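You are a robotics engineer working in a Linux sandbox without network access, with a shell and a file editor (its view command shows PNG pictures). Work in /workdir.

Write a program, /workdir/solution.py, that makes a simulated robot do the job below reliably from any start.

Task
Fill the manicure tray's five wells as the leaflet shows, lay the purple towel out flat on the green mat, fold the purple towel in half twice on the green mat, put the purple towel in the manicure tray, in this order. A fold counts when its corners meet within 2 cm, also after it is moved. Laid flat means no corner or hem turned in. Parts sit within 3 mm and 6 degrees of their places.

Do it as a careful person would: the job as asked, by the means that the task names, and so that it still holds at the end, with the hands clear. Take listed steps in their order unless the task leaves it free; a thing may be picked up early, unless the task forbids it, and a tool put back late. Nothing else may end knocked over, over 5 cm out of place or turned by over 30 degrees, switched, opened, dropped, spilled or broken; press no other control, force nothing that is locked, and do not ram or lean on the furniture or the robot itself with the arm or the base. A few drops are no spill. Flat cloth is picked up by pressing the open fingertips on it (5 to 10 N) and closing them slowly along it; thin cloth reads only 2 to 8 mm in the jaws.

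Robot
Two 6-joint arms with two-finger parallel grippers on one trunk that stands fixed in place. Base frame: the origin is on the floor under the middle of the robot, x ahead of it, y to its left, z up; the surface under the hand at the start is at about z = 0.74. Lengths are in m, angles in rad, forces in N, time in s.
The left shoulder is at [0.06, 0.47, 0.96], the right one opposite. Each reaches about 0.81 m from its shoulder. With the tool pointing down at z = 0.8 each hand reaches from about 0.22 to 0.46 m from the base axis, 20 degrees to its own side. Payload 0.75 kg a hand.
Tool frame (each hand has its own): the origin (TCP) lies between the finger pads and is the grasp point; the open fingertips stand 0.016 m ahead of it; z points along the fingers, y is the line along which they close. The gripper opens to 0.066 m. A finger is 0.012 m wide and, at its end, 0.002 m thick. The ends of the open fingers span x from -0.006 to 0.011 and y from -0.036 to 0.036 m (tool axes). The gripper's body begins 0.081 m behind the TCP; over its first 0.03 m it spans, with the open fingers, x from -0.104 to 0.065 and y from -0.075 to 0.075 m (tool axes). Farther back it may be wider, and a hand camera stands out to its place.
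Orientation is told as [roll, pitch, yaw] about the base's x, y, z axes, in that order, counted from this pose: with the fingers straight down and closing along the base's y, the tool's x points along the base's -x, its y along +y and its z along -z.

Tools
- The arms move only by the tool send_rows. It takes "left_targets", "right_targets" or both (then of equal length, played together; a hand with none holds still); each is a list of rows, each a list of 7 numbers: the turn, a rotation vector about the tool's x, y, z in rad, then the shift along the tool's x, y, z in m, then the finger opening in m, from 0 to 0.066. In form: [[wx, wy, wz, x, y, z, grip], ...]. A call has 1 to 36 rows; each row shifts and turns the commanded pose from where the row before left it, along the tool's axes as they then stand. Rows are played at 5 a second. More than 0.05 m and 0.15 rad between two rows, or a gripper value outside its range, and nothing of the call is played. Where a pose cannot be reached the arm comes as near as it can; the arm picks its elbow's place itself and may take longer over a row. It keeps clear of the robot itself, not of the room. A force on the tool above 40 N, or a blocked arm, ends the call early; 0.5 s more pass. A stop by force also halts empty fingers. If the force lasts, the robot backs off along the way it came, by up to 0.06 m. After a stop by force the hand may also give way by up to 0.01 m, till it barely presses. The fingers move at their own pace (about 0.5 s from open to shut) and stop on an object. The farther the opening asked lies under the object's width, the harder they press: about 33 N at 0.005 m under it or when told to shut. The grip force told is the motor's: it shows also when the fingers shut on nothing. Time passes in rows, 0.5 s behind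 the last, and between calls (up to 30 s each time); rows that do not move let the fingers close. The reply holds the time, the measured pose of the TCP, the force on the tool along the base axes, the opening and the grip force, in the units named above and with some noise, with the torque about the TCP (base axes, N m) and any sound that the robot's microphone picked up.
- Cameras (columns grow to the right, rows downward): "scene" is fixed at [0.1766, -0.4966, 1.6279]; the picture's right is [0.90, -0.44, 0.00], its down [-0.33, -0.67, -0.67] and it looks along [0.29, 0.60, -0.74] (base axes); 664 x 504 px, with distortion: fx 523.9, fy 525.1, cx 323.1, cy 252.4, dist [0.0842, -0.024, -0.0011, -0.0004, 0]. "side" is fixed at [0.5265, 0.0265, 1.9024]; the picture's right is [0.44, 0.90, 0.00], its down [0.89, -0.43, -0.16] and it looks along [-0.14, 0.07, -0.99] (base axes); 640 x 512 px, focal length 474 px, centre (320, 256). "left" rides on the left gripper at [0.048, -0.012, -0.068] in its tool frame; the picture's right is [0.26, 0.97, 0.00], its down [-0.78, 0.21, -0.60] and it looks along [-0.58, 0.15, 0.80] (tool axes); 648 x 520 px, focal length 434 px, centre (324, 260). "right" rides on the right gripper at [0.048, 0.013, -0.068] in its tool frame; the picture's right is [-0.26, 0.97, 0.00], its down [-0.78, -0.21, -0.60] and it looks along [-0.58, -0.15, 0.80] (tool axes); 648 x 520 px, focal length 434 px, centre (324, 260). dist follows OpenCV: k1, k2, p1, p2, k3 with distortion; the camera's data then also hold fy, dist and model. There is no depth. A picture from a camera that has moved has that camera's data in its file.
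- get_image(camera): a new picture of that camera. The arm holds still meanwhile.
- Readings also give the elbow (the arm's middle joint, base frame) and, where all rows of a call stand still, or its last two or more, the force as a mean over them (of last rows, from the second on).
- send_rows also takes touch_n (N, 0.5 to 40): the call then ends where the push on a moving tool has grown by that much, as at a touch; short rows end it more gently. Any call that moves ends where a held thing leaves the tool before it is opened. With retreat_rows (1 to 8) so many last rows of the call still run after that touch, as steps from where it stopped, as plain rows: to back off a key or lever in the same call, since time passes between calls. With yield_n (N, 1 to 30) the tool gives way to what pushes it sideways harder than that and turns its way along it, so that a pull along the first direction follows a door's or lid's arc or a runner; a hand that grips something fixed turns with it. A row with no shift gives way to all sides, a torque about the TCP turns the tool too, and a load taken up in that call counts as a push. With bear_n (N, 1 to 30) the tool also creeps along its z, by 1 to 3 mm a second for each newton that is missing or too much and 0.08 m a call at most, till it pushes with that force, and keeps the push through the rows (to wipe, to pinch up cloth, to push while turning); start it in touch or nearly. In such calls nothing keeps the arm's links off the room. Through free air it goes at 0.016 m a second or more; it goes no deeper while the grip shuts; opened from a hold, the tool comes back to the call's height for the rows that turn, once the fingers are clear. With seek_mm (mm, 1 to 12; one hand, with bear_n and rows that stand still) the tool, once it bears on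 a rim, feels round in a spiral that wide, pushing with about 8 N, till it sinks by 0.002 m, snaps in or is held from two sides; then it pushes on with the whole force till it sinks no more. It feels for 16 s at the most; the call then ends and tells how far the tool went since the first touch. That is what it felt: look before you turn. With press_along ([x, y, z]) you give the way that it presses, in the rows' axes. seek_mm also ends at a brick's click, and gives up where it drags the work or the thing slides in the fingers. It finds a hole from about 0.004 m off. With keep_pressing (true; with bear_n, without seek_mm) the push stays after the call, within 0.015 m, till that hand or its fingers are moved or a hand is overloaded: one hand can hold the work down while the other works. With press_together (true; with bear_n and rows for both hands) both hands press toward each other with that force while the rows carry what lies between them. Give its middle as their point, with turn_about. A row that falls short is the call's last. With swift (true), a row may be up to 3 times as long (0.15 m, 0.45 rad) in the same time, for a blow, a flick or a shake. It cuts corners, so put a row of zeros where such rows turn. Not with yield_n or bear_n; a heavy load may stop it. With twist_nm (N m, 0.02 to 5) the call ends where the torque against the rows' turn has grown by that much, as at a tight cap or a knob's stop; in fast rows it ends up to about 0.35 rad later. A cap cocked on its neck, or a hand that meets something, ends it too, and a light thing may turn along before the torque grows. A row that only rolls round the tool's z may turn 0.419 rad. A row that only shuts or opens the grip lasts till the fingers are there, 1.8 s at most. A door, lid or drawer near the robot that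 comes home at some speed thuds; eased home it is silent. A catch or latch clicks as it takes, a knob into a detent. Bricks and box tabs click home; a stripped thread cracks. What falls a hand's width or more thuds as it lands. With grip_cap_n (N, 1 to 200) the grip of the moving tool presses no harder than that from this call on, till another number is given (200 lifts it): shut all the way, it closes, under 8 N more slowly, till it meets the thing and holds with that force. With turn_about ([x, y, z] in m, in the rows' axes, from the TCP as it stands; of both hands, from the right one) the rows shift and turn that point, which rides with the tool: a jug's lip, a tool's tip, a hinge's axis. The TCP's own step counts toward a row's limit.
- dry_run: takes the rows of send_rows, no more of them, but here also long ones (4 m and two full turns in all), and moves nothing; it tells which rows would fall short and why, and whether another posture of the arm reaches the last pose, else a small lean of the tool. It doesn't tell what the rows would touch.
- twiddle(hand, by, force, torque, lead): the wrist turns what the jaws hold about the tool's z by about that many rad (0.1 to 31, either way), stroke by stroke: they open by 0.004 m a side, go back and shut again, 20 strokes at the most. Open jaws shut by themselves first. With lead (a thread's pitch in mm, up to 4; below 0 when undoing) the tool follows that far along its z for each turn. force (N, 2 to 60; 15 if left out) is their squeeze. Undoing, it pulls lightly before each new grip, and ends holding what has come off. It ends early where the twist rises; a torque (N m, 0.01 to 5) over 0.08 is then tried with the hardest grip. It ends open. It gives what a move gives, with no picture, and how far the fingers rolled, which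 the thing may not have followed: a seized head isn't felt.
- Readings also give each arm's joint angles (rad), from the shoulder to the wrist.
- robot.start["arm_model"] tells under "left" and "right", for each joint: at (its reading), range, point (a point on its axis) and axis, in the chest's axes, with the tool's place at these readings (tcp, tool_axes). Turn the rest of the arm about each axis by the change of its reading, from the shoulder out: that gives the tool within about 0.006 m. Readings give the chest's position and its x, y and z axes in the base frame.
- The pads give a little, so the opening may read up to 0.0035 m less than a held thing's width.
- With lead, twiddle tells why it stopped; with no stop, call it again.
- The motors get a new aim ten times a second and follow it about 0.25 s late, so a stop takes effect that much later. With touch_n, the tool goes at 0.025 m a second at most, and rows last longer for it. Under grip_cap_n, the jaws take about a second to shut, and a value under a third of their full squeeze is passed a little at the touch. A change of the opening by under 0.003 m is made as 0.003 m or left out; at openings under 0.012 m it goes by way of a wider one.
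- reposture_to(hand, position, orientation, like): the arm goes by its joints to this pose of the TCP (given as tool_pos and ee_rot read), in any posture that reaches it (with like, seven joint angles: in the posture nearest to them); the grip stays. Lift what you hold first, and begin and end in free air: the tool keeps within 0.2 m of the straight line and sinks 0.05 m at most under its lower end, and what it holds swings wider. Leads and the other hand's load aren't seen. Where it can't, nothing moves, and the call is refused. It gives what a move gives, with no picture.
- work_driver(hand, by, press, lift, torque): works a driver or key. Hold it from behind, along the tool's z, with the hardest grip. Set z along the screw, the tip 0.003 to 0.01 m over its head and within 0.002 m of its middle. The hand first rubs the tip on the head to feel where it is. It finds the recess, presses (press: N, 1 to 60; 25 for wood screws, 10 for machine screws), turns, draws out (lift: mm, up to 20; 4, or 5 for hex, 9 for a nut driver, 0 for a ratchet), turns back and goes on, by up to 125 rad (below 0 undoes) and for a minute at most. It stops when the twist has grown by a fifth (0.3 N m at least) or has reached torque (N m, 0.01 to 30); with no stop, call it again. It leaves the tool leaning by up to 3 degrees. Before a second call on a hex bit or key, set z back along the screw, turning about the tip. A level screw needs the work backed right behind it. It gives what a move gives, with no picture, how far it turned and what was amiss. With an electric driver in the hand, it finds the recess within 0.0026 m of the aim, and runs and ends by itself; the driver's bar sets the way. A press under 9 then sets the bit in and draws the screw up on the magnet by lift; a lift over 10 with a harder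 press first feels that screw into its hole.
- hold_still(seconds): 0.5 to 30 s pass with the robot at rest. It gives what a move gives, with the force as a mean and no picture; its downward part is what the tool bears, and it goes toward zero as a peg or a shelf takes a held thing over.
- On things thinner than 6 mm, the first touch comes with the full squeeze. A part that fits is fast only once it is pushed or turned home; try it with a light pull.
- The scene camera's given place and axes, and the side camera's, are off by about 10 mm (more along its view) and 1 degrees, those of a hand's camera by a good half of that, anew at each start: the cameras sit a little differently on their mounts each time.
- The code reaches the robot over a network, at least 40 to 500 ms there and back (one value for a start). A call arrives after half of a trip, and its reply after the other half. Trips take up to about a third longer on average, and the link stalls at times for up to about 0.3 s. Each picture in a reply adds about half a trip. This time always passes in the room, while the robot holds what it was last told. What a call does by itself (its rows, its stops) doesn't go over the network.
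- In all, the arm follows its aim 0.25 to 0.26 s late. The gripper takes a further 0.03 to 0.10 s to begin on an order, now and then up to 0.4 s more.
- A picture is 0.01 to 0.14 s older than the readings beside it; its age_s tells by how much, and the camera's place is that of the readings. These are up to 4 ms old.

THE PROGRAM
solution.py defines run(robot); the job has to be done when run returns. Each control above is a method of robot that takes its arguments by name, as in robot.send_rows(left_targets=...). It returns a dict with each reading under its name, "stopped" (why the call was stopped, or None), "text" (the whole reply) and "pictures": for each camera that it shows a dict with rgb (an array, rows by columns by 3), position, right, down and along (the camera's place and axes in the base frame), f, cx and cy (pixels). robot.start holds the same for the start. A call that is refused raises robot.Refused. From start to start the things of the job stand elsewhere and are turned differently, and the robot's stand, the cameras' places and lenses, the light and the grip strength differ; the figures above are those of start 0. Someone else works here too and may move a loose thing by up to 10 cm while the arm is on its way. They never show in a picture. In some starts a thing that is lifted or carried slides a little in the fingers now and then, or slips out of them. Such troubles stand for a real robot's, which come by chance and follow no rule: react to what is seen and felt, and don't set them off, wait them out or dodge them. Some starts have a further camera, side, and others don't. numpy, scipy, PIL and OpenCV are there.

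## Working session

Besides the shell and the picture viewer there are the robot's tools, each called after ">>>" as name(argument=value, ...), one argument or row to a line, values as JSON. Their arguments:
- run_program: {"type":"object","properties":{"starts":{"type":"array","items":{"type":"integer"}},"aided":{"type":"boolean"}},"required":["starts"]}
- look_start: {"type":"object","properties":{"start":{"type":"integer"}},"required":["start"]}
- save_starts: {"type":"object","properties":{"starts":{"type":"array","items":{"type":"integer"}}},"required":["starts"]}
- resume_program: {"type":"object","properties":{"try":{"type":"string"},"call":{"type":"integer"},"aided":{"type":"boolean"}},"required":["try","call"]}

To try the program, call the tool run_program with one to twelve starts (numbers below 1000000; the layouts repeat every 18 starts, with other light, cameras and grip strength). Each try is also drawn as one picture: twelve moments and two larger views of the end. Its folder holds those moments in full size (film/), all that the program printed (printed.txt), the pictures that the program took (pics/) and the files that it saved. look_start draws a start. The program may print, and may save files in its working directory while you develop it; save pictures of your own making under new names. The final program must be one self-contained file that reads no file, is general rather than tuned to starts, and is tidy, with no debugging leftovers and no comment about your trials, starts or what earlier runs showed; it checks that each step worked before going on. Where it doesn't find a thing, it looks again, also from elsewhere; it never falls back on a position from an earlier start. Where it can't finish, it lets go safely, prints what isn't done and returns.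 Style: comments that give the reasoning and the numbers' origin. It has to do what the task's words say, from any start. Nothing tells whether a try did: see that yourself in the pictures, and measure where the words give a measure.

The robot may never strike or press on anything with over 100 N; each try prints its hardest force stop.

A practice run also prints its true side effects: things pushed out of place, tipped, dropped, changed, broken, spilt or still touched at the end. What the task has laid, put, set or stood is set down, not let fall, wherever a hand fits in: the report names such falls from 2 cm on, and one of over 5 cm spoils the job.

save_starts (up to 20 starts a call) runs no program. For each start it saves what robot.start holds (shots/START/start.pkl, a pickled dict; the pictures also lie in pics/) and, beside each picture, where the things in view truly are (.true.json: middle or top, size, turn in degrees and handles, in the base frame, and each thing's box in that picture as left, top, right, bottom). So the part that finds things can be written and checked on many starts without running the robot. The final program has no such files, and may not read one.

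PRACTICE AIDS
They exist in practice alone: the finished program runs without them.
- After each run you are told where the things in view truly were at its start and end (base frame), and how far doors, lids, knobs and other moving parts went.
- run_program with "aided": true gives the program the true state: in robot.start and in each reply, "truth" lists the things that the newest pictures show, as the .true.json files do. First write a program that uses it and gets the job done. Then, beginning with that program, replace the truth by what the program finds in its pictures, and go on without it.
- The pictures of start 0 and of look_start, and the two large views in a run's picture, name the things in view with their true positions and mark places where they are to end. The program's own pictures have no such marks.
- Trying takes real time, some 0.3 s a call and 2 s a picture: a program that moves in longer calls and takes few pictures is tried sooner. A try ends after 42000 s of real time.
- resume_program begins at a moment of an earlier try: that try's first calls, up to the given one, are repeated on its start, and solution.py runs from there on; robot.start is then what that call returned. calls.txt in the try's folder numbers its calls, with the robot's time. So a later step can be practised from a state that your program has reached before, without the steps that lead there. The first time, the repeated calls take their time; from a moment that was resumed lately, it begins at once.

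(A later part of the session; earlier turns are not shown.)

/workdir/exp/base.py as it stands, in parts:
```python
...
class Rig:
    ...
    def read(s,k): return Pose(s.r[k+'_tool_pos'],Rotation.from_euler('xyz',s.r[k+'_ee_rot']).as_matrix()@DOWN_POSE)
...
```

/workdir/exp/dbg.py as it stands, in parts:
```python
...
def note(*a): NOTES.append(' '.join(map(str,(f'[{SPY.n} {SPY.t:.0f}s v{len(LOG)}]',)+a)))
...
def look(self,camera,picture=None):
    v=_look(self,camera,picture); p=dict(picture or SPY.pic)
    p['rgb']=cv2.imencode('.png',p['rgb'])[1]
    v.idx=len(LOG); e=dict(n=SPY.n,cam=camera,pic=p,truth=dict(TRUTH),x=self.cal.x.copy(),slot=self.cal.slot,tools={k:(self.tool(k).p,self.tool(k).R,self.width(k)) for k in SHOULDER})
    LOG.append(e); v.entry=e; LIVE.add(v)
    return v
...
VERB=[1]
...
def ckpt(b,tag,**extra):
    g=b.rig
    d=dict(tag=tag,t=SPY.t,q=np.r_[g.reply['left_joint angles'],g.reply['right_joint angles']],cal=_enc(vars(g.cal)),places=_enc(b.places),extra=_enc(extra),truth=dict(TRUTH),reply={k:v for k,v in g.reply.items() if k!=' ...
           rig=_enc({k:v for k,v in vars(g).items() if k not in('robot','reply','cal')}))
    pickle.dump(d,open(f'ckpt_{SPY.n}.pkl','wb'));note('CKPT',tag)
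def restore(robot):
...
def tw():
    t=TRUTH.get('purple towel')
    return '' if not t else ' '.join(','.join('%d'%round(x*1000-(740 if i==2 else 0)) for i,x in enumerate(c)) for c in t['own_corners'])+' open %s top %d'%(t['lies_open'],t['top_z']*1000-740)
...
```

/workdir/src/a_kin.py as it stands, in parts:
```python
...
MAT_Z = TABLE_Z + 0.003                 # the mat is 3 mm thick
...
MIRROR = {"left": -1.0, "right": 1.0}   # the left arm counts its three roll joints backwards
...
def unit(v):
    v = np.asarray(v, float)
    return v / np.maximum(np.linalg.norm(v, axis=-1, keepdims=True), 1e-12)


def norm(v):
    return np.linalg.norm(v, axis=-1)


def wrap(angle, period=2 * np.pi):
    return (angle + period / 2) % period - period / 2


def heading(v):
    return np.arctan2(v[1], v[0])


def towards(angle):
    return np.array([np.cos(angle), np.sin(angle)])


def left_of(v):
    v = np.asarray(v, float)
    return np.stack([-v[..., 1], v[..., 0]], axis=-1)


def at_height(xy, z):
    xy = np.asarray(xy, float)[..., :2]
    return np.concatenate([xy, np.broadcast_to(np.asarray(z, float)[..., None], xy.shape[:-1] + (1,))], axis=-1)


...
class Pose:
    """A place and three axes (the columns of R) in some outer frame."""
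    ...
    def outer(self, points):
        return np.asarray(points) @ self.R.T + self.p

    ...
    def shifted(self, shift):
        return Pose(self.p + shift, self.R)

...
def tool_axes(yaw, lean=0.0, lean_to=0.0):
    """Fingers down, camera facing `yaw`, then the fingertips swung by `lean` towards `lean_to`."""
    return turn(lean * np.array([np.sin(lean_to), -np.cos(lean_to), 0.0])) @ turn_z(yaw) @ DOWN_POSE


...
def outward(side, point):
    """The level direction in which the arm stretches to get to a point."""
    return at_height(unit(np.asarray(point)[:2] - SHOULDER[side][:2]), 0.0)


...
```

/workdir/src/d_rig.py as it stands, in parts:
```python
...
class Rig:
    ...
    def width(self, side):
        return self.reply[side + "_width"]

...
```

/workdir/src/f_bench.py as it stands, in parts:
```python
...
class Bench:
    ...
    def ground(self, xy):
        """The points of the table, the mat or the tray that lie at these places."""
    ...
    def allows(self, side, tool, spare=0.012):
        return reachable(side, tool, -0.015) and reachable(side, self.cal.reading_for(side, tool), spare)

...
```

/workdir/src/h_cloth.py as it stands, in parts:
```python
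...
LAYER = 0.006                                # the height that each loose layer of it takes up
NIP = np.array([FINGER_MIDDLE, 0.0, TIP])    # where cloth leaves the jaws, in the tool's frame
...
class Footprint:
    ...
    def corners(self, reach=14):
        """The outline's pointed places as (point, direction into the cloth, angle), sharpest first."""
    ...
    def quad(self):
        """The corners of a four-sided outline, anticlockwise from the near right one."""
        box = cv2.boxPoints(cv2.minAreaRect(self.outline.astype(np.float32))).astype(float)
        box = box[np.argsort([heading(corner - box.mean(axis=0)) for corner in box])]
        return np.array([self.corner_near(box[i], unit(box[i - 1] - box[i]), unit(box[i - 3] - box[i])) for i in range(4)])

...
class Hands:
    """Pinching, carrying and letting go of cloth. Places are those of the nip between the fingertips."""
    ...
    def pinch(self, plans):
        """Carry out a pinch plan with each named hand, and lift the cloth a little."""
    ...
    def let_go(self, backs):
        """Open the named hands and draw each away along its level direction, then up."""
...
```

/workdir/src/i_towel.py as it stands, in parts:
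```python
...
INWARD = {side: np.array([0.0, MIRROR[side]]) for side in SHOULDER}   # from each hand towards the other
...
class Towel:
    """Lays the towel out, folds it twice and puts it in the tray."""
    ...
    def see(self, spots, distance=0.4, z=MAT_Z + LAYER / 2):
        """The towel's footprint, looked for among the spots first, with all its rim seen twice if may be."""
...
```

```bash
cd /workdir && for s in 21 25 20 31; do echo "=== $s"; grep -n "quad" -A40 runs/015_start$s/notes.txt | awk '!a[$0]++' | cut -c1-260; done
```

```text
=== 21
116:[426 710s v147] quad [ 397.2 -144.3] [ 692.7 -146. ] [699.2 246. ] [407.4 253.6]
117-[426 710s v147] CKPT fold_lengthwise
118-[430 720s v147]    down l w39.2 nip[699 236  10] miss[ -7   3 -20] r w38.1 nip[ 691 -135    6] miss[ -5  -3 -17] 
119-[431 723s v147]    shut l w3.2 nip[693 228  11] miss[-15  -3 -20] r w2.4 nip[ 686 -127    6] miss[-13   3 -17] 
120-[434 724s v149]    up l w2.8 nip[675 226  31] miss[ 2 -1 16] r w2.4 nip[ 668 -128   30] miss[ 3  3 17] 420,255,6 420,-140,12 678,-117,37 681,232,36 open 0.96 top 37
121-[439 732s v151]    laid l w2.8 nip[418 236  20] miss[-1  2 -1] r w2.4 nip[ 410 -134   24] miss[-2 -4 -5] 420,250,6 403,-144,15 407,-123,23 419,238,22 open 0.47 top 36
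122-[440 735s v151]    open l w20.6 nip[420 242  18] miss[-2 -3  1] r w20.3 nip[ 406 -131   24] miss[ 2 -7 -5] 
123-[445 746s v153] footprint 0.0579 551,235:87 376,-149:93 523,-157:98 464,-157:99 406,233:108 | 420,248,6 402,-147,6 378,-146,6 403,236,9 open 0.51 top 21
124-[449 756s v155] footprint 0.0588 549,233:91 523,-157:96 374,-147:104 406,231:112 | 420,248,6 402,-147,6 378,-146,6 403,236,9 open 0.51 top 21
125-[458 766s v161] inspect {'right': array([ 371.1, -155.1]), 'left': array([405.1, 241.3])} 420,248,6 402,-147,6 378,-146,6 403,236,9 open 0.51 top 21
126:[458 766s v161] quad [ 371.1 -155.1] [ 524.7 -158. ] [552.4 232.4] [405.1 241.3]
127-[458 766s v161] CKPT fold_across
128-[463 775s v161]    down l w44.8 nip[481 223   9] miss[ -3   1 -11] 
129-[464 779s v161]    shut l w8.4 nip[483 204  10] miss[ -7  -3 -15] 
130-[466 780s v162]    up l w7.3 nip[473 207  38] miss[ 3 -5  9] 426,244,36 402,-146,6 379,-145,6 403,233,48 open 0.49 top 63
131-[468 787s v163]    high l w7.3 nip[471 173 156] miss[ 2 -4 -3] 432,218,159 402,79,6 379,79,6 399,193,174 open 0.26 top 180
132-[472 792s v165] footprint 0.1074 731,587:66 529,70:94 567,591:95 376,78:96 438,595:118 668,567:143 | 433,218,159 402,79,6 379,79,6 400,194,174 open 0.26 top 180
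133-[477 800s v166]    laid l w7.0 nip[452  83  31] miss[-1 -2 -2] 409,122,43 401,76,6 378,76,6 380,72,34 open 0.25 top 60
134-[478 801s v166]    open l w25.2 nip[452  82  30] miss[-2  0 -1] 
135-[483 809s v168] footprint 0.0313 531,58:90 378,66:102 539,249:106 406,267:113 | 394,71,27 401,76,6 377,76,6 379,68,16 open 0.26 top 37
136-[486 813s v170] footprint 0.0313 378,64:99 521,56:106 539,249:107 404,265:113 | 394,71,27 401,76,6 377,76,6 379,68,16 open 0.26 top 37
137-[493 826s v173] inspect {'right': array([375. ,  63.8])} 394,71,27 401,76,6 377,76,6 379,68,16 open 0.26 top 37
138:[493 826s v173] quad [375.   63.8] [526.5  54. ] [542.3 257.2] [394.3 270.1]
139-[493 826s v173] CKPT stow
140-[498 837s v173]    down l w57.4 nip[453  75  13] miss[ -1  -1 -14] 
141-[499 841s v173]    shut l w15.4 nip[456  83  13] miss[ -1  20 -20] 
142-[501 842s v174]    up l w13.6 nip[455 106  36] miss[ 0 -2 11] 402,92,71 418,84,30 399,76,22 405,72,35 open 0.23 top 76
143-[503 847s v175]    high l w14.0 nip[463 219 344] miss[ 1 -1 -1] 414,255,387 420,210,351 396,200,349 402,198,361 open 0.08 top 387
144-[508 861s v176]    laid l w13.3 nip[615 371  28] miss[-1 -1 -3] 559,371,72 581,353,19 560,333,25 562,335,36 open 0.23 top 72
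145-[509 862s v176]    open l w31.5 nip[615 368  27] miss[-1  1 -2] 
146-[513 872s v177] footprint 0.0288 540,332:94 685,334:100 685,525:106 542,505:114 | 549,343,39 574,360,15 540,346,16 541,336,29 open 0.25 top 41
147-[515 874s v178] footprint 0.0284 542,330:91 683,334:95 685,525:106 542,505:117 | 549,343,39 574,360,15 540,346,16 541,336,29 open 0.25 top 41
148-[517 878s v179] footprint 0.0284 542,334:95 683,336:98 685,527:105 542,505:117 | 549,343,39 574,360,15 540,346,16 541,336,29 open 0.25 top 41
149-[523 886s v182] inspect {'left': array([539.5, 331. ])} 549,343,39 574,360,15 540,346,16 541,336,29 open 0.25 top 41
150-[523 886s v182] end real 2188 cpu 123 MB 307
=== 25
96:[354 630s v132] quad [ 315. -154.] [ 605.  -158.6] [608.  235.7] [313.4 242. ]
97-[354 630s v132] CKPT fold_lengthwise
98-[358 640s v132]    down l w39.2 nip[602 227   4] miss[ -2   1 -12] r w39.8 nip[ 601 -147    4] miss[ -4  -4 -13] 
99-[359 643s v132]    shut l w3.1 nip[598 218   4] miss[-11  -4 -12] r w2.5 nip[ 596 -138    5] miss[-12   1 -13] 
100-[362 645s v134]    up l w3.1 nip[581 216  27] miss[ 5 -1 20] r w2.5 nip[ 577 -138   28] miss[ 6  1 20] 581,-140,32 587,212,35 328,241,10 325,-155,6 open 0.96 top 39
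101-[367 652s v136]    laid l w3.1 nip[323 226  19] miss[1 1 0] r w2.5 nip[ 326 -146   21] miss[-1 -2 -2] 328,-147,23 323,223,26 325,242,10 320,-154,6 open 0.49 top 29
102-[368 654s v136]    open l w21.0 nip[322 228  18] miss[ 2 -1  1] r w20.4 nip[ 325 -148   19] miss[1 0 0] 
103-[373 661s v138] footprint 0.0609 451,-173:69 449,251:86 318,-165:97 304,231:100 | 310,-154,14 308,235,16 325,242,7 323,-155,6 open 0.51 top 21
104-[376 665s v140] footprint 0.0602 451,-165:82 451,243:88 310,-153:95 306,233:110 | 310,-154,14 308,235,16 325,242,7 323,-155,6 open 0.51 top 21
105-[385 677s v146] inspect {'right': array([ 309.5, -152.8]), 'left': array([302.5, 242. ])} 310,-154,14 308,235,16 325,242,7 323,-155,6 open 0.51 top 21
106:[385 677s v146] quad [ 309.5 -152.8] [ 452.4 -160.7] [453.7 243.3] [302.5 242. ]
107-[385 677s v146] CKPT fold_across
108-[390 686s v146]    down l w45.4 nip[380 229   5] miss[-1  1 -6] 
109-[391 689s v146]    shut l w9.5 nip[384 210   6] miss[-6 -2 -9] 
110-[393 691s v147]    up l w9.0 nip[376 211  37] miss[ 2 -3 10] 309,-152,14 310,226,41 332,229,42 322,-152,6 open 0.48 top 61
111-[395 697s v148]    high l w9.0 nip[376 172 152] miss[ 2 -2  1] 300,69,14 311,157,169 328,169,160 312,68,6 open 0.25 top 175
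112-[399 703s v150] footprint 0.0691 537,573:46 300,76:106 443,66:106 306,265:126 456,495:141 378,463:143 | 300,69,14 311,156,169 328,168,160 312,68,6 open 0.25 top 175
113-[404 710s v151]    laid l w9.0 nip[375  83  29] miss[ 0 -1  0] 299,69,13 314,54,40 328,70,36 311,68,6 open 0.25 top 70
114-[405 711s v151]    open l w26.9 nip[375  81  29] miss[-1  0  0] 
115-[410 719s v153] footprint 0.0321 451,247:102 453,64:107 318,263:111 314,42:118 296,68:148 | 299,69,11 313,45,9 322,63,24 311,68,6 open 0.27 top 48
116-[413 724s v155] footprint 0.0311 451,245:106 316,259:110 443,62:117 320,44:125 298,72:146 | 299,69,11 313,45,9 322,63,24 311,68,6 open 0.27 top 48
117-[420 739s v158] inspect {'right': array([303.5,  42.4])} 299,69,11 313,45,9 322,63,24 311,68,6 open 0.27 top 48
118:[420 739s v158] quad [303.5  42.4] [446.4  57.3] [451.6 252.5] [307.5 262.7]
119-[420 739s v158] CKPT stow
120-[425 750s v158]    down l w58.8 nip[374  66   9] miss[ 1 -1 -8] 
121-[426 754s v158]    shut l w9.2 nip[380  80  10] miss[ -4  15 -16] 
122-[428 756s v159]    up l w8.1 nip[375  96  33] miss[ 1 -1 14] 314,63,26 336,48,51 332,78,64 335,65,10 open 0.24 top 69
123-[430 760s v160]    high l w8.1 nip[379 209 332] miss[-1  1 11] 342,155,336 353,163,362 331,212,368 372,162,316 open 0.09 top 372
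124-[435 775s v161]    laid l w8.1 nip[486 404  25] miss[0 0 0] 419,392,22 435,368,44 438,399,54 439,383,9 open 0.25 top 61
125-[436 776s v161]    open l w26.3 nip[487 404  25] miss[-1  0  0] 
126-[440 786s v162] footprint 0.0311 559,354:100 589,541:103 458,573:109 426,362:115 | 414,392,14 420,363,24 427,384,29 428,387,9 open 0.27 top 41
127-[442 789s v163] footprint 0.0308 559,356:100 589,541:103 420,366:108 458,571:108 | 414,392,14 420,363,24 427,384,29 428,387,9 open 0.27 top 41
128-[444 792s v164] footprint 0.0308 589,541:102 561,358:103 418,366:108 458,571:110 | 414,392,14 420,363,24 427,384,29 428,387,9 open 0.27 top 41
129-[450 800s v167] inspect {'left': array([413.5, 363.6])} 414,392,14 420,363,24 427,384,29 428,387,9 open 0.27 top 41
130-[450 800s v167] end real 1851 cpu 114 MB 312
=== 20
97:[359 739s v134] quad [ 400.4 -146.9] [ 695.2 -132.5] [682.4 263.9] [389.9 249.6]
98-[359 739s v134] CKPT fold_lengthwise
99-[363 751s v134]    down l w39.2 nip[680 254   6] miss[ -4   2 -15] r w37.6 nip[ 693 -122    8] miss[ -7  -4 -19] 
100-[364 755s v134]    shut l w2.4 nip[675 244   6] miss[-12  -3 -15] r w2.8 nip[ 688 -112    9] miss[-15   0 -19] 
101-[367 757s v136]    up l w2.4 nip[655 241  27] miss[ 7  0 20] r w2.8 nip[ 668 -113   27] miss[ 5  1 20] 413,-152,6 400,245,9 657,237,30 671,-113,39 open 0.96 top 39
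102-[372 766s v138]    laid l w2.4 nip[401 234  19] miss[0 1 0] r w2.8 nip[ 411 -137   24] miss[ 0 -3 -5] 402,-154,6 400,244,9 400,230,21 399,-135,27 open 0.5 top 32
103-[373 769s v138]    open l w20.4 nip[402 237  18] miss[ 0 -1  1] r w20.8 nip[ 413 -142   22] miss[-2  2 -3] 
104-[378 777s v140] footprint 0.0616 541,267:70 531,-143:101 376,-143:103 398,249:113 | 402,-153,6 402,244,9 384,237,13 370,-147,6 open 0.52 top 24
105-[381 787s v142] footprint 0.0601 529,253:89 529,-147:95 531,-145:95 374,-141:102 388,237:110 | 402,-153,6 402,244,9 384,237,13 370,-147,6 open 0.52 top 24
106-[390 802s v148] inspect {'right': array([ 372.6, -149.8]), 'left': array([385.9, 244.4])} 402,-153,6 402,244,9 384,237,13 370,-147,6 open 0.52 top 24
107:[390 802s v148] quad [ 372.6 -149.8] [ 533.4 -147. ] [534.5 251.4] [385.9 244.4]
108-[390 802s v148] CKPT fold_across
109-[395 814s v148]    down l w45.6 nip[461 234   5] miss[-1  1 -7] 
110-[396 818s v148]    shut l w8.0 nip[465 218   5] miss[ -5  -5 -10] 
111-[398 820s v149]    up l w7.2 nip[454 216  37] miss[ 5 -3 10] 401,-147,6 415,245,29 391,240,40 370,-142,6 open 0.49 top 63
112-[400 827s v150]    high l w6.8 nip[456 170 156] miss[ 2  0 -3] 401,73,6 430,208,159 397,205,169 370,79,6 open 0.25 top 182
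113-[404 834s v152] footprint 0.1090 701,647:51 493,625:87 372,84:96 533,80:102 426,621:112 504,571:117 658,623:153 | 401,73,6 429,208,159 398,206,169 370,79,6 open 0.25 top 182
114-[409 844s v153]    laid l w6.8 nip[446  93  31] miss[-1  0 -2] 401,73,6 412,124,49 378,57,49 370,80,7 open 0.25 top 73
115-[410 846s v153]    open l w24.8 nip[446  91  30] miss[ 0  1 -1] 
116-[415 855s v155] footprint 0.0341 370,42:87 537,241:101 511,38:120 394,257:123 | 401,73,6 379,61,18 372,45,6 370,80,7 open 0.29 top 38
117-[418 860s v157] footprint 0.0328 537,241:101 509,38:104 376,50:108 392,255:119 529,82:143 | 401,73,6 379,61,18 372,45,6 370,80,7 open 0.29 top 38
118-[425 877s v160] inspect {'right': array([372.3,  46.5])} 401,73,6 379,61,18 372,45,6 370,80,7 open 0.29 top 38
119:[425 877s v160] quad [372.3  46.5] [512.   37.7] [537.6 246.2] [391.3 267.8]
120-[425 877s v160] CKPT stow
121-[430 890s v160]    down l w59.6 nip[444  56   8] miss[-1  1 -9] 
122-[431 895s v160]    shut l w8.0 nip[448  71  10] miss[ -1  15 -17] 
123-[433 897s v161]    up l w7.2 nip[442  90  33] miss[ 5 -3 15] 398,79,6 382,80,60 390,53,21 368,85,12 open 0.26 top 66
124-[435 902s v162]    high l w7.2 nip[457 201 346] miss[ 1  0 -3] 390,179,6 411,239,373 408,168,328 362,192,6 open 0.09 top 375
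125-[440 918s v163]    laid l w7.2 nip[568 381  26] miss[ 1 -1 -1] 503,495,9 511,353,44 521,340,9 476,508,10 open 0.29 top 56
126-[441 920s v163]    open l w24.8 nip[569 381  25] miss[ 1 -1  0] 
127-[445 931s v164] footprint 0.0351 486,354:97 623,356:103 520,623:107 641,551:111 478,514:138 563,614:144 | 503,495,9 495,356,26 486,348,12 476,508,10 open 0.31 top 54
128-[447 935s v165] footprint 0.0375 486,354:96 625,358:104 522,623:105 647,574:118 478,514:136 | 503,495,9 495,356,26 486,348,12 476,508,10 open 0.31 top 54
129-[449 940s v166] footprint 0.0375 486,354:96 623,356:102 522,623:105 647,577:112 478,512:136 490,574:154 | 503,495,9 495,356,26 486,348,12 476,508,10 open 0.31 top 54
130-[451 946s v167] footprint 0.0374 486,356:95 623,354:99 524,623:102 647,577:113 478,514:131 490,568:150 | 503,495,9 495,356,26 486,348,12 476,508,10 open 0.31 top 54
131-[457 956s v170] inspect {'left': array([482.5, 347.4])} 503,495,9 495,356,26 486,348,12 476,508,10 open 0.31 top 54
132-[457 956s v170] end real 2164 cpu 104 MB 311
=== 31
105:[392 764s v141] quad [ 316.5 -152. ] [ 613.4 -146.4] [606.3 249.8] [315.5 245. ]
106-[392 764s v141] CKPT fold_lengthwise
107-[396 775s v141]    down l w39.2 nip[601 241   4] miss[ -2   1 -11] r w39.3 nip[ 611 -135    2] miss[ -5  -4 -11] 
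108-[397 778s v141]    shut l w3.6 nip[596 230   4] miss[-10  -2 -12] r w2.6 nip[ 605 -126    2] miss[-12   1 -11] 
109-[400 780s v143]    up l w3.5 nip[578 232  30] miss[ 7 -4 18] r w2.5 nip[ 587 -128   29] miss[ 4  2 19] 333,-151,9 320,246,10 579,237,32 588,-121,49 open 0.96 top 49
110-[405 789s v145]    laid l w3.5 nip[327 228  20] miss[-1  2 -1] r w2.4 nip[ 327 -143   20] miss[ 0 -2 -1] 322,-152,8 318,245,8 323,232,21 325,-138,35 open 0.47 top 35
111-[406 791s v145]    open l w21.5 nip[326 230  18] miss[1 0 1] r w20.4 nip[ 327 -147   19] miss[0 2 0] 
112-[411 800s v147] footprint 0.0583 453,237:91 300,-156:94 451,-155:101 310,231:104 410,-163:138 | 321,-154,9 321,241,9 304,235,17 294,-150,6 open 0.51 top 23
113-[414 804s v149] footprint 0.0597 453,237:91 451,-155:96 296,-153:99 310,231:104 | 321,-154,9 321,241,9 304,235,17 294,-150,6 open 0.51 top 23
114-[423 817s v155] inspect {'right': array([ 295.5, -158.2]), 'left': array([306. , 232.4])} 321,-154,9 321,241,9 304,235,17 294,-150,6 open 0.51 top 23
115:[423 817s v155] quad [ 295.5 -158.2] [ 451.2 -162. ] [454.  238.9] [306.  232.4]
116-[423 817s v155] CKPT fold_across
117-[428 827s v155]    down l w45.0 nip[381 221   5] miss[-1  2 -6] 
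118-[429 831s v155]    shut l w8.5 nip[386 200   6] miss[-6  0 -9] 
119-[431 833s v156]    up l w6.8 nip[376 204  41] miss[ 3 -3  6] 322,-147,9 334,243,35 306,231,57 294,-144,6 open 0.48 top 67
120-[433 840s v157]    high l w6.7 nip[378 174 153] miss[ 1 -4  0] 320,84,9 347,220,156 310,205,172 291,89,6 open 0.25 top 180
121-[437 848s v159] footprint 0.0618 132,527:50 415,428:79 292,86:95 449,76:98 347,373:126 461,252:142 172,447:151 | 320,84,9 347,220,156 309,203,173 291,89,6 open 0.25 top 180
122-[442 860s v160]    laid l w6.6 nip[368  93  29] miss[-1  1  0] 320,84,7 327,129,49 299,68,43 290,89,6 open 0.25 top 65
123-[443 861s v160]    open l w24.6 nip[367  92  28] miss[0 1 1] 
124-[448 870s v162] footprint 0.0331 294,52:103 461,247:106 451,62:111 318,259:122 | 320,84,6 305,75,21 296,62,6 290,89,6 open 0.28 top 38
125-[451 875s v164] footprint 0.0323 457,249:105 300,56:108 439,54:122 330,269:122 | 320,84,6 305,75,21 296,62,6 290,89,6 open 0.28 top 38
126-[458 890s v167] inspect {'right': array([293.8,  53.1])} 320,84,6 305,75,21 296,62,6 290,89,6 open 0.28 top 38
127:[458 890s v167] quad [293.8  53.1] [447.9  50.9] [461.2 252.9] [316.3 271.7]
128-[458 890s v167] CKPT stow
129-[463 902s v167]    down l w59.6 nip[372  66   9] miss[ 0  1 -9] 
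130-[464 906s v167]    shut l w8.1 nip[378  80  11] miss[ -2  16 -17] 
131-[466 908s v168]    up l w6.7 nip[374 103  33] miss[ 1 -6 15] 318,91,8 311,96,61 323,73,28 304,92,6 open 0.25 top 64
132-[468 913s v169]    high l w6.5 nip[384 212 332] miss[ 0  0 11] 430,183,138 319,221,363 344,176,346 386,182,296 open 0.1 top 364
133-[473 928s v170]    laid l w6.4 nip[439 494  27] miss[-1  1 -2] 550,456,12 414,557,53 390,548,27 428,485,9 open 0.24 top 57
134-[474 930s v170]    open l w24.4 nip[438 493  26] miss[0 1 0] 
135-[478 943s v171] footprint 0.0297 394,545:99 424,424:100 617,460:108 601,583:126 564,599:138 | 552,455,12 401,555,15 389,557,9 430,485,9 open 0.26 top 47
136-[480 947s v172] footprint 0.0293 424,424:98 394,543:99 617,460:108 601,585:124 564,599:141 | 552,455,12 401,555,15 389,557,9 430,485,9 open 0.26 top 47
137-[486 958s v175] inspect {'left': array([394.9, 546.6])} 552,455,12 401,555,15 389,557,9 430,485,9 open 0.26 top 47
138-[486 958s v175] end real 2444 cpu 134 MB 308
```

```bash
cd /workdir && cut -c1-220 runs/015_start18/notes.txt | head -120
```

```text
[40 95s v30] locate remover bottle [325.2 473.6 739.3] [0.95] err [ 0.2 -0.3 -0.2] yaw 2 tilt 0/0
[40 95s v30] plan left lean -0.2 [611.7 654.9 748. ]
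[43 106s v31] expect [0.96] miss [ 5.7 11.2 -7.  -1.3 -0.2 -4.1]
[48 112s v32] expect [1.0] miss [-0.8 -3.7  1.1  0.6  0.7  0.4]
[50 116s v32] !! send_rows stopped in row 3 (left hand): the held thing left the tool; the commanded pose is now the measured one {'stopped in row 3 (left hand)': 'the held thing left the tool; the commanded pose is now 
[50 116s v32] ## remover bottle: the move was stopped: stopped in row 3 (left hand): the held thing left the tool; the commanded pose is now the measured one
[54 121s v32] plan left lean -0.2 [380.  80. 743.]
[60 135s v34] hold [0.57] w 19.7 [-11.6   0.7  70.2] miss [ 1.5 -0.8  1.6 -1.4 -1.3 -3.4] err [-0.9  0.3 25.8] yaw -4 tilt 2/0
[62 140s v34] !! send_rows stopped in row 8 (left hand): the force on the tool passed its limit at 43 N (the readings are from after the stop); the commanded pose is now the measured one {'stops so far': '1, the hardest 
[62 140s v34] ## remover bottle: the move was stopped: stopped in row 8 (left hand): the force on the tool passed its limit at 43 N (the readings are from after the stop); the commanded pose is now the measured one
[63 142s v34] !! send_rows None {'stops so far': '1, the hardest at 43 N'}
[64 143s v34] !! reposture_to None {'stops so far': '1, the hardest at 43 N'}
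[65 144s v34] !! send_rows None {'stops so far': '1, the hardest at 43 N'}
[66 145s v34] !! send_rows None {'stops so far': '1, the hardest at 43 N'}
[66 145s v34] plan left lean -0.2 [380.  80. 743.]
[67 151s v34] !! send_rows None {'stops so far': '1, the hardest at 43 N'}
[68 153s v34] !! send_rows None {'stops so far': '1, the hardest at 43 N'}
[69 156s v34] !! send_rows None {'stops so far': '1, the hardest at 43 N'}
[70 158s v34] !! send_rows None {'stops so far': '1, the hardest at 43 N'}
[71 159s v34] !! send_rows None {'stops so far': '1, the hardest at 43 N'}
[73 159s v36] hold [0.57] w 19.7 [-5.7  0.8 69.3] miss [ 0.6 -1.  -1.   0.  -1.2  1.2] err [ 0.8 -1.7 25.4] yaw -4 tilt 5/6
[74 162s v36] !! send_rows None {'stops so far': '1, the hardest at 43 N'}
[75 164s v36] !! send_rows None {'stops so far': '1, the hardest at 43 N'}
[75 164s v36] release miss [ 44.9  41.   -4.6  -8.1   7.4 -27.8] tray [510.8 554.   18.5]
[76 166s v36] !! send_rows None {'stops so far': '1, the hardest at 43 N'}
[77 169s v36] !! send_rows None {'stops so far': '1, the hardest at 43 N'}
[78 170s v36] !! send_rows None {'stops so far': '1, the hardest at 43 N'}
[79 173s v36] !! send_rows None {'stops so far': '1, the hardest at 43 N'}
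[80 176s v36] !! send_rows None {'stops so far': '1, the hardest at 43 N'}
[82 180s v37] !! send_rows None {'stops so far': '1, the hardest at 43 N'}
[83 180s v38] sweep
[84 186s v38] !! send_rows None {'stops so far': '1, the hardest at 43 N'}
[87 191s v40] !! send_rows None {'stops so far': '1, the hardest at 43 N'}
[90 197s v42] !! send_rows None {'stops so far': '1, the hardest at 43 N'}
[93 202s v44] !! send_rows None {'stops so far': '1, the hardest at 43 N'}
[98 216s v48] !! send_rows None {'stops so far': '1, the hardest at 43 N'}
[99 221s v48] !! send_rows None {'stops so far': '1, the hardest at 43 N'}
[101 226s v49] !! send_rows None {'stops so far': '1, the hardest at 43 N'}
[102 226s v50] locate remover bottle [364.9  96.3 760.6] [0.98] err [ 0.5 -0.7 -0.4] yaw 91 tilt 90/90
[102 226s v50] ## remover bottle: no way to take hold of it was found
[103 234s v50] !! send_rows None {'stops so far': '1, the hardest at 43 N'}
[104 236s v50] !! send_rows None {'stops so far': '1, the hardest at 43 N'}
[105 237s v50] !! send_rows None {'stops so far': '1, the hardest at 43 N'}
[106 238s v50] !! send_rows None {'stops so far': '1, the hardest at 43 N'}
[107 242s v50] !! send_rows None {'stops so far': '1, the hardest at 43 N'}
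[109 247s v51] !! send_rows None {'stops so far': '1, the hardest at 43 N'}
[110 247s v52] locate remover bottle [364.8  96.3 760.7] [0.98] err [ 0.5 -0.7 -0.3] yaw 88 tilt 90/90
[110 247s v52] ## remover bottle: no way to take hold of it was found
[111 256s v52] !! send_rows None {'stops so far': '1, the hardest at 43 N'}
[112 257s v52] !! send_rows None {'stops so far': '1, the hardest at 43 N'}
[113 258s v52] !! send_rows None {'stops so far': '1, the hardest at 43 N'}
[114 259s v52] !! send_rows None {'stops so far': '1, the hardest at 43 N'}
[115 264s v52] !! send_rows None {'stops so far': '1, the hardest at 43 N'}
[117 268s v53] !! send_rows None {'stops so far': '1, the hardest at 43 N'}
[118 268s v54] locate remover bottle [364.8  96.3 760.7] [1.0] err [ 0.5 -0.7 -0.2] yaw 93 tilt 90/90
[118 268s v54] ## remover bottle: no way to take hold of it was found
[119 277s v54] !! send_rows None {'stops so far': '1, the hardest at 43 N'}
[120 278s v54] !! send_rows None {'stops so far': '1, the hardest at 43 N'}
[121 279s v54] !! send_rows None {'stops so far': '1, the hardest at 43 N'}
[122 280s v54] !! send_rows None {'stops so far': '1, the hardest at 43 N'}
[123 284s v54] !! send_rows None {'stops so far': '1, the hardest at 43 N'}
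[125 289s v55] !! send_rows None {'stops so far': '1, the hardest at 43 N'}
[126 289s v56] locate remover bottle [364.8  96.1 760.7] [0.96] err [ 0.6 -0.9 -0.4] yaw -84 tilt 90/90
[126 289s v56] ## remover bottle: no way to take hold of it was found
[127 297s v56] !! send_rows None {'stops so far': '1, the hardest at 43 N'}
[128 298s v56] !! send_rows None {'stops so far': '1, the hardest at 43 N'}
[129 300s v56] !! send_rows None {'stops so far': '1, the hardest at 43 N'}
[130 301s v56] !! send_rows None {'stops so far': '1, the hardest at 43 N'}
[131 305s v56] !! send_rows None {'stops so far': '1, the hardest at 43 N'}
[133 310s v57] !! send_rows None {'stops so far': '1, the hardest at 43 N'}
[134 310s v58] locate remover bottle [364.8  96.3 760.7] [0.98] err [ 0.6 -0.7 -0.3] yaw -88 tilt 90/90
[134 310s v58] ## remover bottle: no way to take hold of it was found
[135 318s v58] !! send_rows None {'stops so far': '1, the hardest at 43 N'}
[136 319s v58] !! send_rows None {'stops so far': '1, the hardest at 43 N'}
[137 321s v58] !! send_rows None {'stops so far': '1, the hardest at 43 N'}
[138 322s v58] !! send_rows None {'stops so far': '1, the hardest at 43 N'}
[139 326s v58] !! send_rows None {'stops so far': '1, the hardest at 43 N'}
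[141 330s v59] !! send_rows None {'stops so far': '1, the hardest at 43 N'}
[142 330s v60] locate remover bottle [364.8  96.4 760.9] [1.0] err [ 0.5 -0.6 -0.2] yaw -83 tilt 90/90
[142 330s v60] ## remover bottle: no way to take hold of it was found
[143 339s v60] !! send_rows None {'stops so far': '1, the hardest at 43 N'}
[144 340s v60] !! send_rows None {'stops so far': '1, the hardest at 43 N'}
[145 342s v60] !! send_rows None {'stops so far': '1, the hardest at 43 N'}
[146 343s v60] !! send_rows None {'stops so far': '1, the hardest at 43 N'}
[147 347s v60] !! send_rows None {'stops so far': '1, the hardest at 43 N'}
[149 352s v61] !! send_rows None {'stops so far': '1, the hardest at 43 N'}
[150 352s v62] locate remover bottle [364.7  96.3 760.8] [1.0] err [ 0.5 -0.7 -0.2] yaw -90 tilt 90/90
[150 352s v62] ## remover bottle: no way to take hold of it was found
[151 361s v62] !! send_rows None {'stops so far': '1, the hardest at 43 N'}
[152 362s v62] !! send_rows None {'stops so far': '1, the hardest at 43 N'}
[153 364s v62] !! send_rows None {'stops so far': '1, the hardest at 43 N'}
[154 365s v62] !! send_rows None {'stops so far': '1, the hardest at 43 N'}
[155 369s v62] !! send_rows None {'stops so far': '1, the hardest at 43 N'}
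[157 373s v63] !! send_rows None {'stops so far': '1, the hardest at 43 N'}
[158 373s v64] locate remover bottle [364.8  96.3 760.8] [0.98] err [ 0.6 -0.7 -0.3] yaw 86 tilt 90/90
[158 373s v64] ## remover bottle: no way to take hold of it was found
[159 382s v64] !! send_rows None {'stops so far': '1, the hardest at 43 N'}
[160 383s v64] !! send_rows None {'stops so far': '1, the hardest at 43 N'}
[161 384s v64] !! send_rows None {'stops so far': '1, the hardest at 43 N'}
[162 386s v64] !! send_rows None {'stops so far': '1, the hardest at 43 N'}
[163 390s v64] !! send_rows None {'stops so far': '1, the hardest at 43 N'}
[165 394s v65] !! send_rows None {'stops so far': '1, the hardest at 43 N'}
[166 394s v66] locate remover bottle [364.7  96.3 760.7] [0.99] err [ 0.5 -0.8 -0.3] yaw 92 tilt 90/90
[166 394s v66] ## remover bottle: no way to take hold of it was found
[167 402s v66] !! send_rows None {'stops so far': '1, the hardest at 43 N'}
[168 404s v66] !! send_rows None {'stops so far': '1, the hardest at 43 N'}
[169 405s v66] !! send_rows None {'stops so far': '1, the hardest at 43 N'}
[170 406s v66] !! send_rows None {'stops so far': '1, the hardest at 43 N'}
[171 410s v66] !! send_rows None {'stops so far': '1, the hardest at 43 N'}
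[173 415s v67] !! send_rows None {'stops so far': '1, the hardest at 43 N'}
[174 415s v68] locate remover bottle [364.7  96.2 760.6] [1.0] err [ 0.6 -0.8 -0.3] yaw 97 tilt 90/90
[174 415s v68] ## remover bottle: no way to take hold of it was found
[175 424s v68] !! send_rows None {'stops so far': '1, the hardest at 43 N'}
[176 425s v68] !! send_rows None {'stops so far': '1, the hardest at 43 N'}
[177 426s v68] !! send_rows None {'stops so far': '1, the hardest at 43 N'}
[178 427s v68] !! send_rows None {'stops so far': '1, the hardest at 43 N'}
[179 431s v68] !! send_rows None {'stops so far': '1, the hardest at 43 N'}
[181 436s v69] !! send_rows None {'stops so far': '1, the hardest at 43 N'}
[182 436s v70] locate remover bottle [364.7  96.4 760.8] [1.0] err [ 0.5 -0.6  0. ] yaw 97 tilt 90/90
[182 436s v70] ## remover bottle: no way to take hold of it was found
```

```bash
cd /workdir && cat show.py zoom.py | head -80; C=1 python3 show.py 3 0.8 015_21 147:151 155:157
```

```text
"""show.py run cols scale idx... : logged views with overlays"""
import sys,os
from dev import *
G={};exec(lib(),G);globals().update({k:v for k,v in G.items() if k[:2]!='__'})
def draw(v):
    e=v.e;im=v.bgr.copy()
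    fr={k:Pose(at_height(e['x'][e['slot'][k]],.74),turn_z(e['x'][e['slot'][k]][2])) for k in LANDMARKS}
    if os.environ.get('T'):
        mark_landmark(v,'tray',fr['tray'],.12)
        if 'tray' in v.marks: dots(im,v.project(v.pose.outer(v.marks['tray'])),(0,0,255),1)
        P=np.vstack([fr['tray'].outer(rect(np.zeros(3),LANDMARKS['tray'],0,.022,60))]+[fr['tray'].outer(at_height(p.well.p[:2]+(circle(4)*1.414 if p.square else circle(24))*(p.radius+.002),.022)) for p in PARTS])
        dots(im,v.project(P),(255,255,0),1)
    if 'fit' in e:
        p=PARTS[e['fit'][0]];P=Pose(*e['fit'][1:3]);dots(im,v.project(P.outer(rim(v,p,P)[0])),(0,255,255),1)
    for pts,col in e.get('pts',[]): dots(im,v.project(np.array(pts)),col,3 if len(pts)<10 else 1)
    if os.environ.get('C') and 'purple towel' in e['truth']:
        for k,q in enumerate(v.project(np.array(e['truth']['purple towel']['own_corners']))):
            dots(im,q,(0,255,0),2);cv2.putText(im,str(k),tuple(np.clip(q+4,-99,999).astype(int).tolist()),0,.6,(0,255,0),2)
    return im
if __name__=='__main__':
    if os.path.exists('v/m.png'): os.remove('v/m.png')
    ims=[];lab=[]
    for a in sys.argv[3:]:
        if '_' in a: V=views_of(a.replace('_','_start'),G);r=a;continue
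        for i in (range(*map(int,a.split(':'))) if ':' in a else [int(a)]):
            ims.append(draw(V[i]));lab.append(f'{r} {i} {V.log[i]["cam"]}')
    mont(ims,int(sys.argv[1]),'v/m.png',float(sys.argv[2]),lab)
"""zoom.py cols halfsize_m run idx:corner ... : crops round true corners"""
import sys,os
from dev import *
G={};exec(lib(),G);globals().update({k:v for k,v in G.items() if k[:2]!='__'})
ims=[];lab=[];H=float(sys.argv[2]);S=int(os.environ.get('S',400))
for a in sys.argv[3:]:
    if '_' in a: V=views_of(a.replace('_','_start'),G);r=a;continue
    i,k=map(int,a.split(':'));v=V[i];C=np.array(v.e['truth']['purple towel']['own_corners'])
    c=v.project(C[k:k+1])[0];h=H/v.pixel_size(C[k]);s=S/2/h
    M=np.array([[s,0,S/2-s*c[0]],[0,s,S/2-s*c[1]]]);im=cv2.warpAffine(v.bgr,M,(S,S),flags=cv2.INTER_CUBIC)
    im=(255*(im/255.)**.75).astype(np.uint8)
    for j,q in enumerate(v.project(C)*s+M[:,2]): dots(im,q,(0,255,0),2)
    for pts,col in v.e.get('pts',[]):
        if len(pts)<10: dots(im,v.project(np.array(pts))*s+M[:,2],col,2)
    ims.append(im);lab.append(f'{r} {i}')
mont(ims,int(sys.argv[1]),'v/m.png',1,lab)
```

View /workdir/v/m.png

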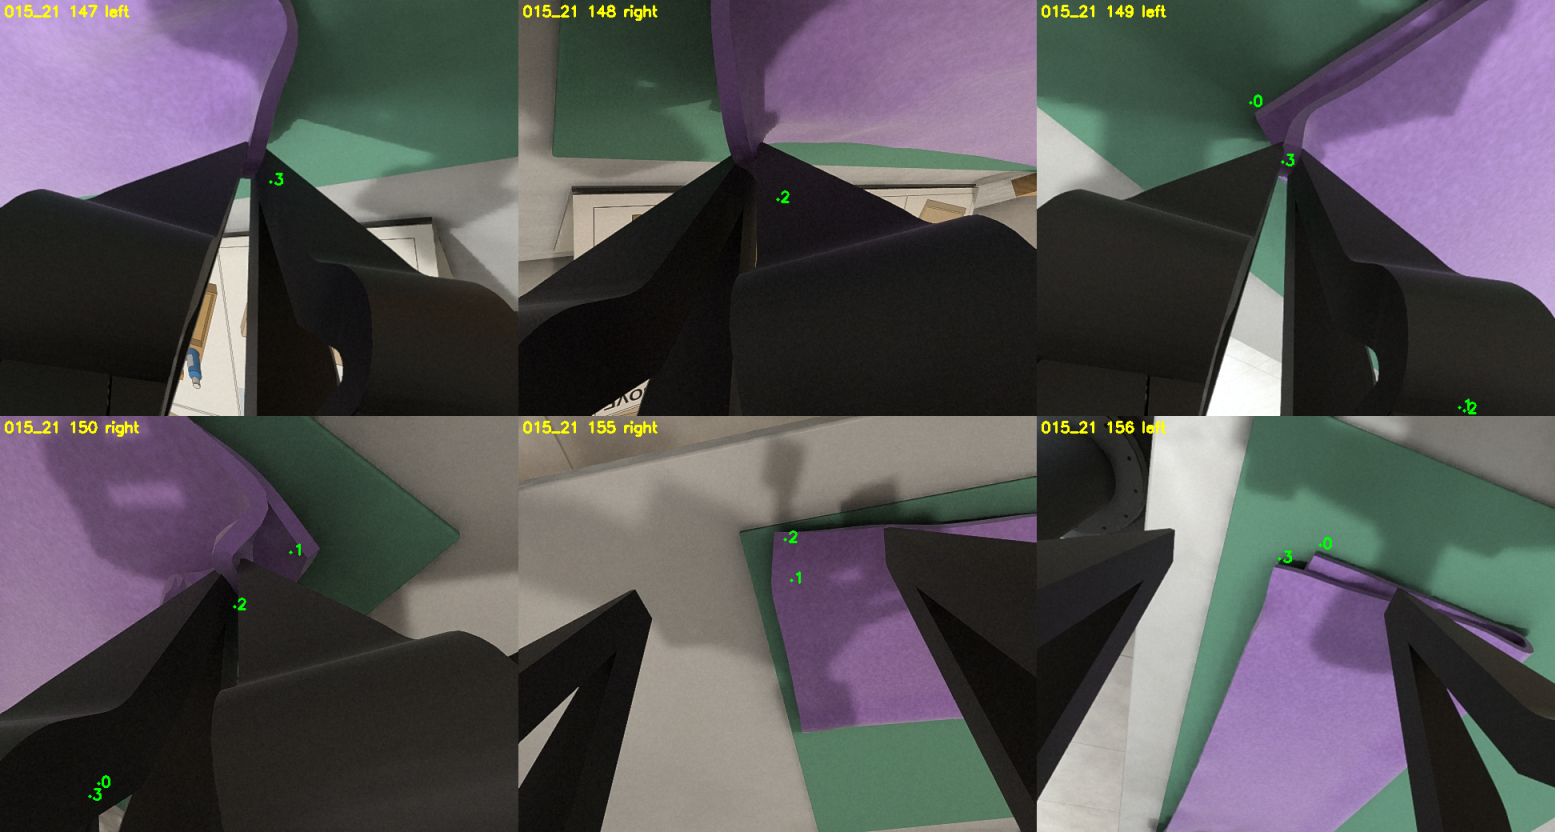

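```bash
cd /workdir && grep -n "COMPARTMENT\|TRAY_FLOOR\|^LANDMARKS\|^MAT_Z\|^TIP\|^FINGER" src/a_kin.py src/b_view.py src/c_calib.py src/e_parts.py | head; sed -n '/^def tool_axes/,/^def /p' src/a_kin.py; cat > exp/r1.py <<'EOF'
def ridge_plan(self, side, point, across, opening):
    bearing = heading(outward(side, point))
    yaw = bearing + wrap(heading(across) + np.pi / 2 - bearing, np.pi)
    for lean in np.arange(0, 0.8, 0.06) * np.sign(towards(yaw) @ outward(side, point)[:2]):
        R = tool_axes(yaw, lean, yaw)
        tool = Pose(self.bench.ground(point) - R @ NIP, R)
        if self.bench.allows(side, tool, 0.008):
            return (lean ** 2, opening, tool, tool.shifted(at_height(1e-6 * across, 0)))
    return (np.inf, None, None, None)
Hands.ridge_plan = ridge_plan
def snap(t, tag, cams=('scene',)):
    for c in cams: t.rig.look(c)
    note('  ', tag, *['%s w%.1f nip%s' % (k[0], t.rig.width(k) * 1000, (t.rig.tool(k).outer(NIP) * 1000 - [0, 0, 740]).round().astype(int)) for k in t.hands.holding], tw())
def fold1(t, corners, delta=0.0, opening=0.04):
    hands = t.hands
    nr, fr, fl, nl = corners
    away = unit(fr + fl - nr - nl)
    pts = {'left': (nl + fl) / 2, 'right': (nr + fr) / 2}
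    pts = {k: p + 0.018 * MIRROR[k] * left_of(away) + delta * away for k, p in pts.items()}
    hands.pinch({k: hands.ridge_plan(k, p, away, opening) for k, p in pts.items()})
    span = norm(pts['left'] - pts['right']) - 0.003
    l0 = {k: hands.lean(k) for k in pts}
    mat = t.bench.mat.p; y = 0.06; x1 = mat[0] - 0.15
    def carry(stops, lean, **o):
        hands.carry({k: [at_height([x1 + x, y] - INWARD[k] * span / 2, MAT_Z + z) for x, z in stops] for k in pts}, {k: 0.0 for k in pts},
                    {k: l0[k] * (1 - lean) + [lean, 0] for k in pts}, **o)
    carry([(pts['left'][0] - x1, 0.16), (0.22, 0.165)], 0.3, step=0.018, rest=2)
    snap(t, 'hung', ('scene', 'left', 'right'))
    carry([(0.13, 0.115), (0.06, 0.06), (0.0, 0.02)], 0.7, step=0.012)
    snap(t, 'laid', ('scene', 'left', 'right'))
    hands.let_go({k: np.array([-1.0, 0]) for k in pts})
    return t.see(np.array([x1 + 0.07, y]) + [[-.07, -.2], [.07, -.2], [.07, .2], [-.07, .2]], 0.36, MAT_Z + LAYER).quad()
def fold2(t, corners, delta=0.0, opening=0.064, side='left'):
    hands = t.hands
    nr, fr, fl, nl = corners
    along = unit(nl + fl - nr - fr)
    p = corners.mean(axis=0) + delta * along
    hands.pinch({side: hands.ridge_plan(side, p, along, opening)})
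    l0 = hands.lean(side)
    y1 = t.bench.mat.p[1] + 0.19
    def carry(stops, lean, **o):
        hands.carry({side: [at_height([p[0], y1 - y], MAT_Z + z) for y, z in stops]}, {side: np.pi / 2}, {side: l0 * (1 - lean) + [0, -lean]}, **o)
    carry([(y1 - p[1], 0.21), (0.27, 0.215)], 0.2, step=0.018, rest=2)
    snap(t, 'hung', ('scene', 'left'))
    carry([(0.18, 0.165), (0.09, 0.1), (0.0, 0.03)], 0.7, step=0.012)
    snap(t, 'laid', ('scene', 'left'))
    hands.let_go({side: np.array([0, 1.0])})
    return t.see(np.array([p[0], y1 - 0.1]) + [[-.07, -.1], [.07, -.1], [.07, .1], [-.07, .1]], 0.28, MAT_Z + 2 * LAYER).quad()
EOF
cat > exp/e10.py <<'EOF'
exec(open('/workdir/exp/r1.py').read())
SPYPICS=['up']
@spied
def run(robot):
    VERB.clear()
    b,tag,ex=restore(robot);t=Towel(b)
    q=ex['q']
    q=fold1(t,q);note('quad',*(q*1000));ckpt(b,'f2',q=q)
    q=fold2(t,q);note('quad',*(q*1000));ckpt(b,'f3',q=q)
EOF
cat mk.sh; ./mk.sh e10; grep -n CKPT runs/013_start5/notes.txt
```

```text
src/a_kin.py:15:MAT_Z = TABLE_Z + 0.003                 # the mat is 3 mm thick
src/a_kin.py:17:TIP = 0.016                             # the fingertips stand this far ahead of the TCP
src/c_calib.py:9:LANDMARKS = {"mat": np.array([0.369, 0.469, 0.0022]), "tray": np.array([0.275, 0.255, 0.0217])}
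src/c_calib.py:13:FINGER = np.array([[16, -1.8, 8.2, 0.1, 1.7], [-24, -14.1, 16.8, 3.2, 18.1], [-33, -18, 27, 4, 23],
src/c_calib.py:15:FINGER_MIDDLE = 0.003   # the fingertips' middle lies this far along the tool's x
src/e_parts.py:8:COMPARTMENT = ((-0.130, -0.12), (0.068, 0.12))   # for the towel, in the tray's frame
src/e_parts.py:9:TRAY_FLOOR = 0.006                               # of that compartment
def tool_axes(yaw, lean=0.0, lean_to=0.0):
    """Fingers down, camera facing `yaw`, then the fingertips swung by `lean` towards `lean_to`."""
    return turn(lean * np.array([np.sin(lean_to), -np.cos(lean_to), 0.0])) @ turn_z(yaw) @ DOWN_POSE


def joint_frames(side, q):
#!/bin/sh
cd /workdir; cat src/*.py exp/dbg.py exp/$1.py > solution.py; python3 -c "exec(open('solution.py').read())"; date
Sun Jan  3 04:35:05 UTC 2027
12:[52 578s v28] CKPT lay1
```

```bash
cd /workdir && ls runs | tr '\n' ' '; grep -n CKPT runs/01[34]*/notes.txt; ls runs/013_start5 runs/014*; tail -3 runs/013_start5/calls.txt; cat runs/014*/notes.txt | head -12 | cut -c1-200; cat exp/e8.py | head -20
```

```text
002_start0 003_start1 003_start2 003_start4 003_start6 004_start0 007_start0 007_start3 007_start9 008_start0 008_start1 008_start12 008_start16 008_start8 009_start8 010_start13 010_start15 010_start3 010_start4 010_start5 010_start9 011_start5 012_start5 013_start5 014_start5 015_start18 015_start20 015_start21 015_start25 015_start27 015_start29 015_start31 runs/013_start5/notes.txt:12:[52 578s v28] CKPT lay1
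runs/014_start5/notes.txt:11:[40 642s v22] CKPT fold1
runs/014_start5/notes.txt:22:[74 705s v36] CKPT fold2
runs/013_start5:
calls.txt
ckpt_52.pkl
film
film.png
log.pkl
notes.txt
pics
printed.txt
solution.py

runs/014_start5:
calls.txt
ckpt_40.pkl
ckpt_74.pkl
film
film.png
log.pkl
notes.txt
pics
printed.txt
solution.py
386 597.4 s get_image
387 597.6 s get_image
388 599.1 s send_rows
[0 0s v0] restored lay1 577.8 578.4 0.0
[12 600s v8] footprint 0.1154 481,306:0 452,302:11 639,305:97 342,-81:100 360,309:100 632,-77:101 | 642,308,6 634,-80,15 342,-85,11 360,313,6 open 0.98 top 16
[12 600s v8] quad [340. -84.] [633.9 -81.6] [644.1 308.5] [360.4 312.1]
[18 610s v10]    down l w38.1 f0 miss[ -4.7   1.6 -14.9] F[0.7, 1.0, 14.4] r w36.9 f0 miss[ -6.   -4.6 -18.1] F[0.7, 0.4, 10.4] 651,305,6 641,-74,12 347,-85,11 360,312,6 open 0.99 top 13
[21 613s v12]    shut l w2.6 f24 miss[-11.8  -3.8 -14.9] F[18.0, -4.7, 13.5] r w2.9 f33 miss[-13.5   1.4 -18.3] F[15.3, 8.5, 8.0] 639,291,8 630,-61,12 353,-82,11 368,313,6 open 0.97 top 17
[24 615s v14]    up l w2.5 f24 miss[ 5.1 -3.1 20.7] F[13.3, -3.8, -7.0] r w2.8 f33 miss[ 2.3  3.2 22.4] F[11.5, 6.6, -6.8] 621,291,22 614,-63,23 353,-82,11 368,313,6 open 0.96 top 29
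[29 622s v16]    laid l w2.5 f24 miss[-4.9  1.9 -8.5] F[3.5, -0.9, 4.0] r w2.6 f33 miss[-1.   0.9 -2. ] F[9.2, 11.7, -4.4] 388,288,25 363,-61,20 343,-80,11 366,311,6 open 0.52 top 31
[32 625s v18]    open l w20.5 f0 miss[-4.9  1.7 -8.4] F[2.1, -1.2, 0.6] r w20.6 f0 miss[-0.9  1.2 -1.7] F[4.0, 4.8, -5.8] 380,291,33 363,-66,28 343,-81,11 368,312,6 open 0.52 top 33
[40 642s v22] footprint 0.0599 511,307:92 487,-89:93 370,311:96 344,-79:100 | 369,299,17 359,-72,23 343,-81,10 368,312,6 open 0.52 top 23
[40 642s v22] quad [340.7 -80. ] [488.5 -89.5] [511.8 308.6] [368.1 311.4]
[40 642s v22] CKPT fold1
[46 655s v23]    down l w37.3 f0 miss[ -3.1   1.5 -10.8] F[-4.1, 1.8, 22.9] 376,301,17 359,-72,23 343,-81,10 373,313,6 open 0.52 top 23
def Y(a): return {k:a*MIRROR[k] for k in SHOULDER}
def around(q,m=.02):
    q=np.array(q)[:,:2];q=q+m*1.4*unit(q-q.mean(0))
    return np.vstack([np.linspace(q[i-1],q[i],5)[1:] for i in range(4)]+[q.mean(0)])
def see(h,q,d=.42,**k):
    f=Footprint(h.look_over(around(q),d,**k));q=f.quad();note('quad',*(q*1000));return q
def settle(h,goals,faces):
    rig=h.rig
    for k in goals: rig.retrim(k)
    rig.creep({k:h.pose_at(k,p,faces[k]+h.holding[k]) for k,p in goals.items()},[.55,1.],.01)
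    h.spy('laid',goals)
def fold1(h,q):
    nr,fr,fl,nl=q;u=unit(fr+fl-nr-nl);v=left_of(u);B=.03
    far={'left':fl,'right':fr};near={'left':nl,'right':nr}
    h.pinch({k:(far[k],unit(-u+MIRROR[k]*v)) for k in far},B,endings=Y(-2.36))
    inw={k:unit(u+MIRROR[k]*v) for k in far}
    end={k:at_height(near[k]+B*inw[k],MAT_Z+.012) for k in far};faces={k:heading(-inw[k]) for k in far}
    for k in far: h.rig.trim[k][:]=0
    h.carry({k:[at_height(h.nip(k)+s*(end[k]-h.nip(k)),MAT_Z+z) for s,z in ((.2,.09),(.45,.125),(.7,.095),(.88,.05))] for k in far},faces,step=.015)
    settle(h,end,faces)
```

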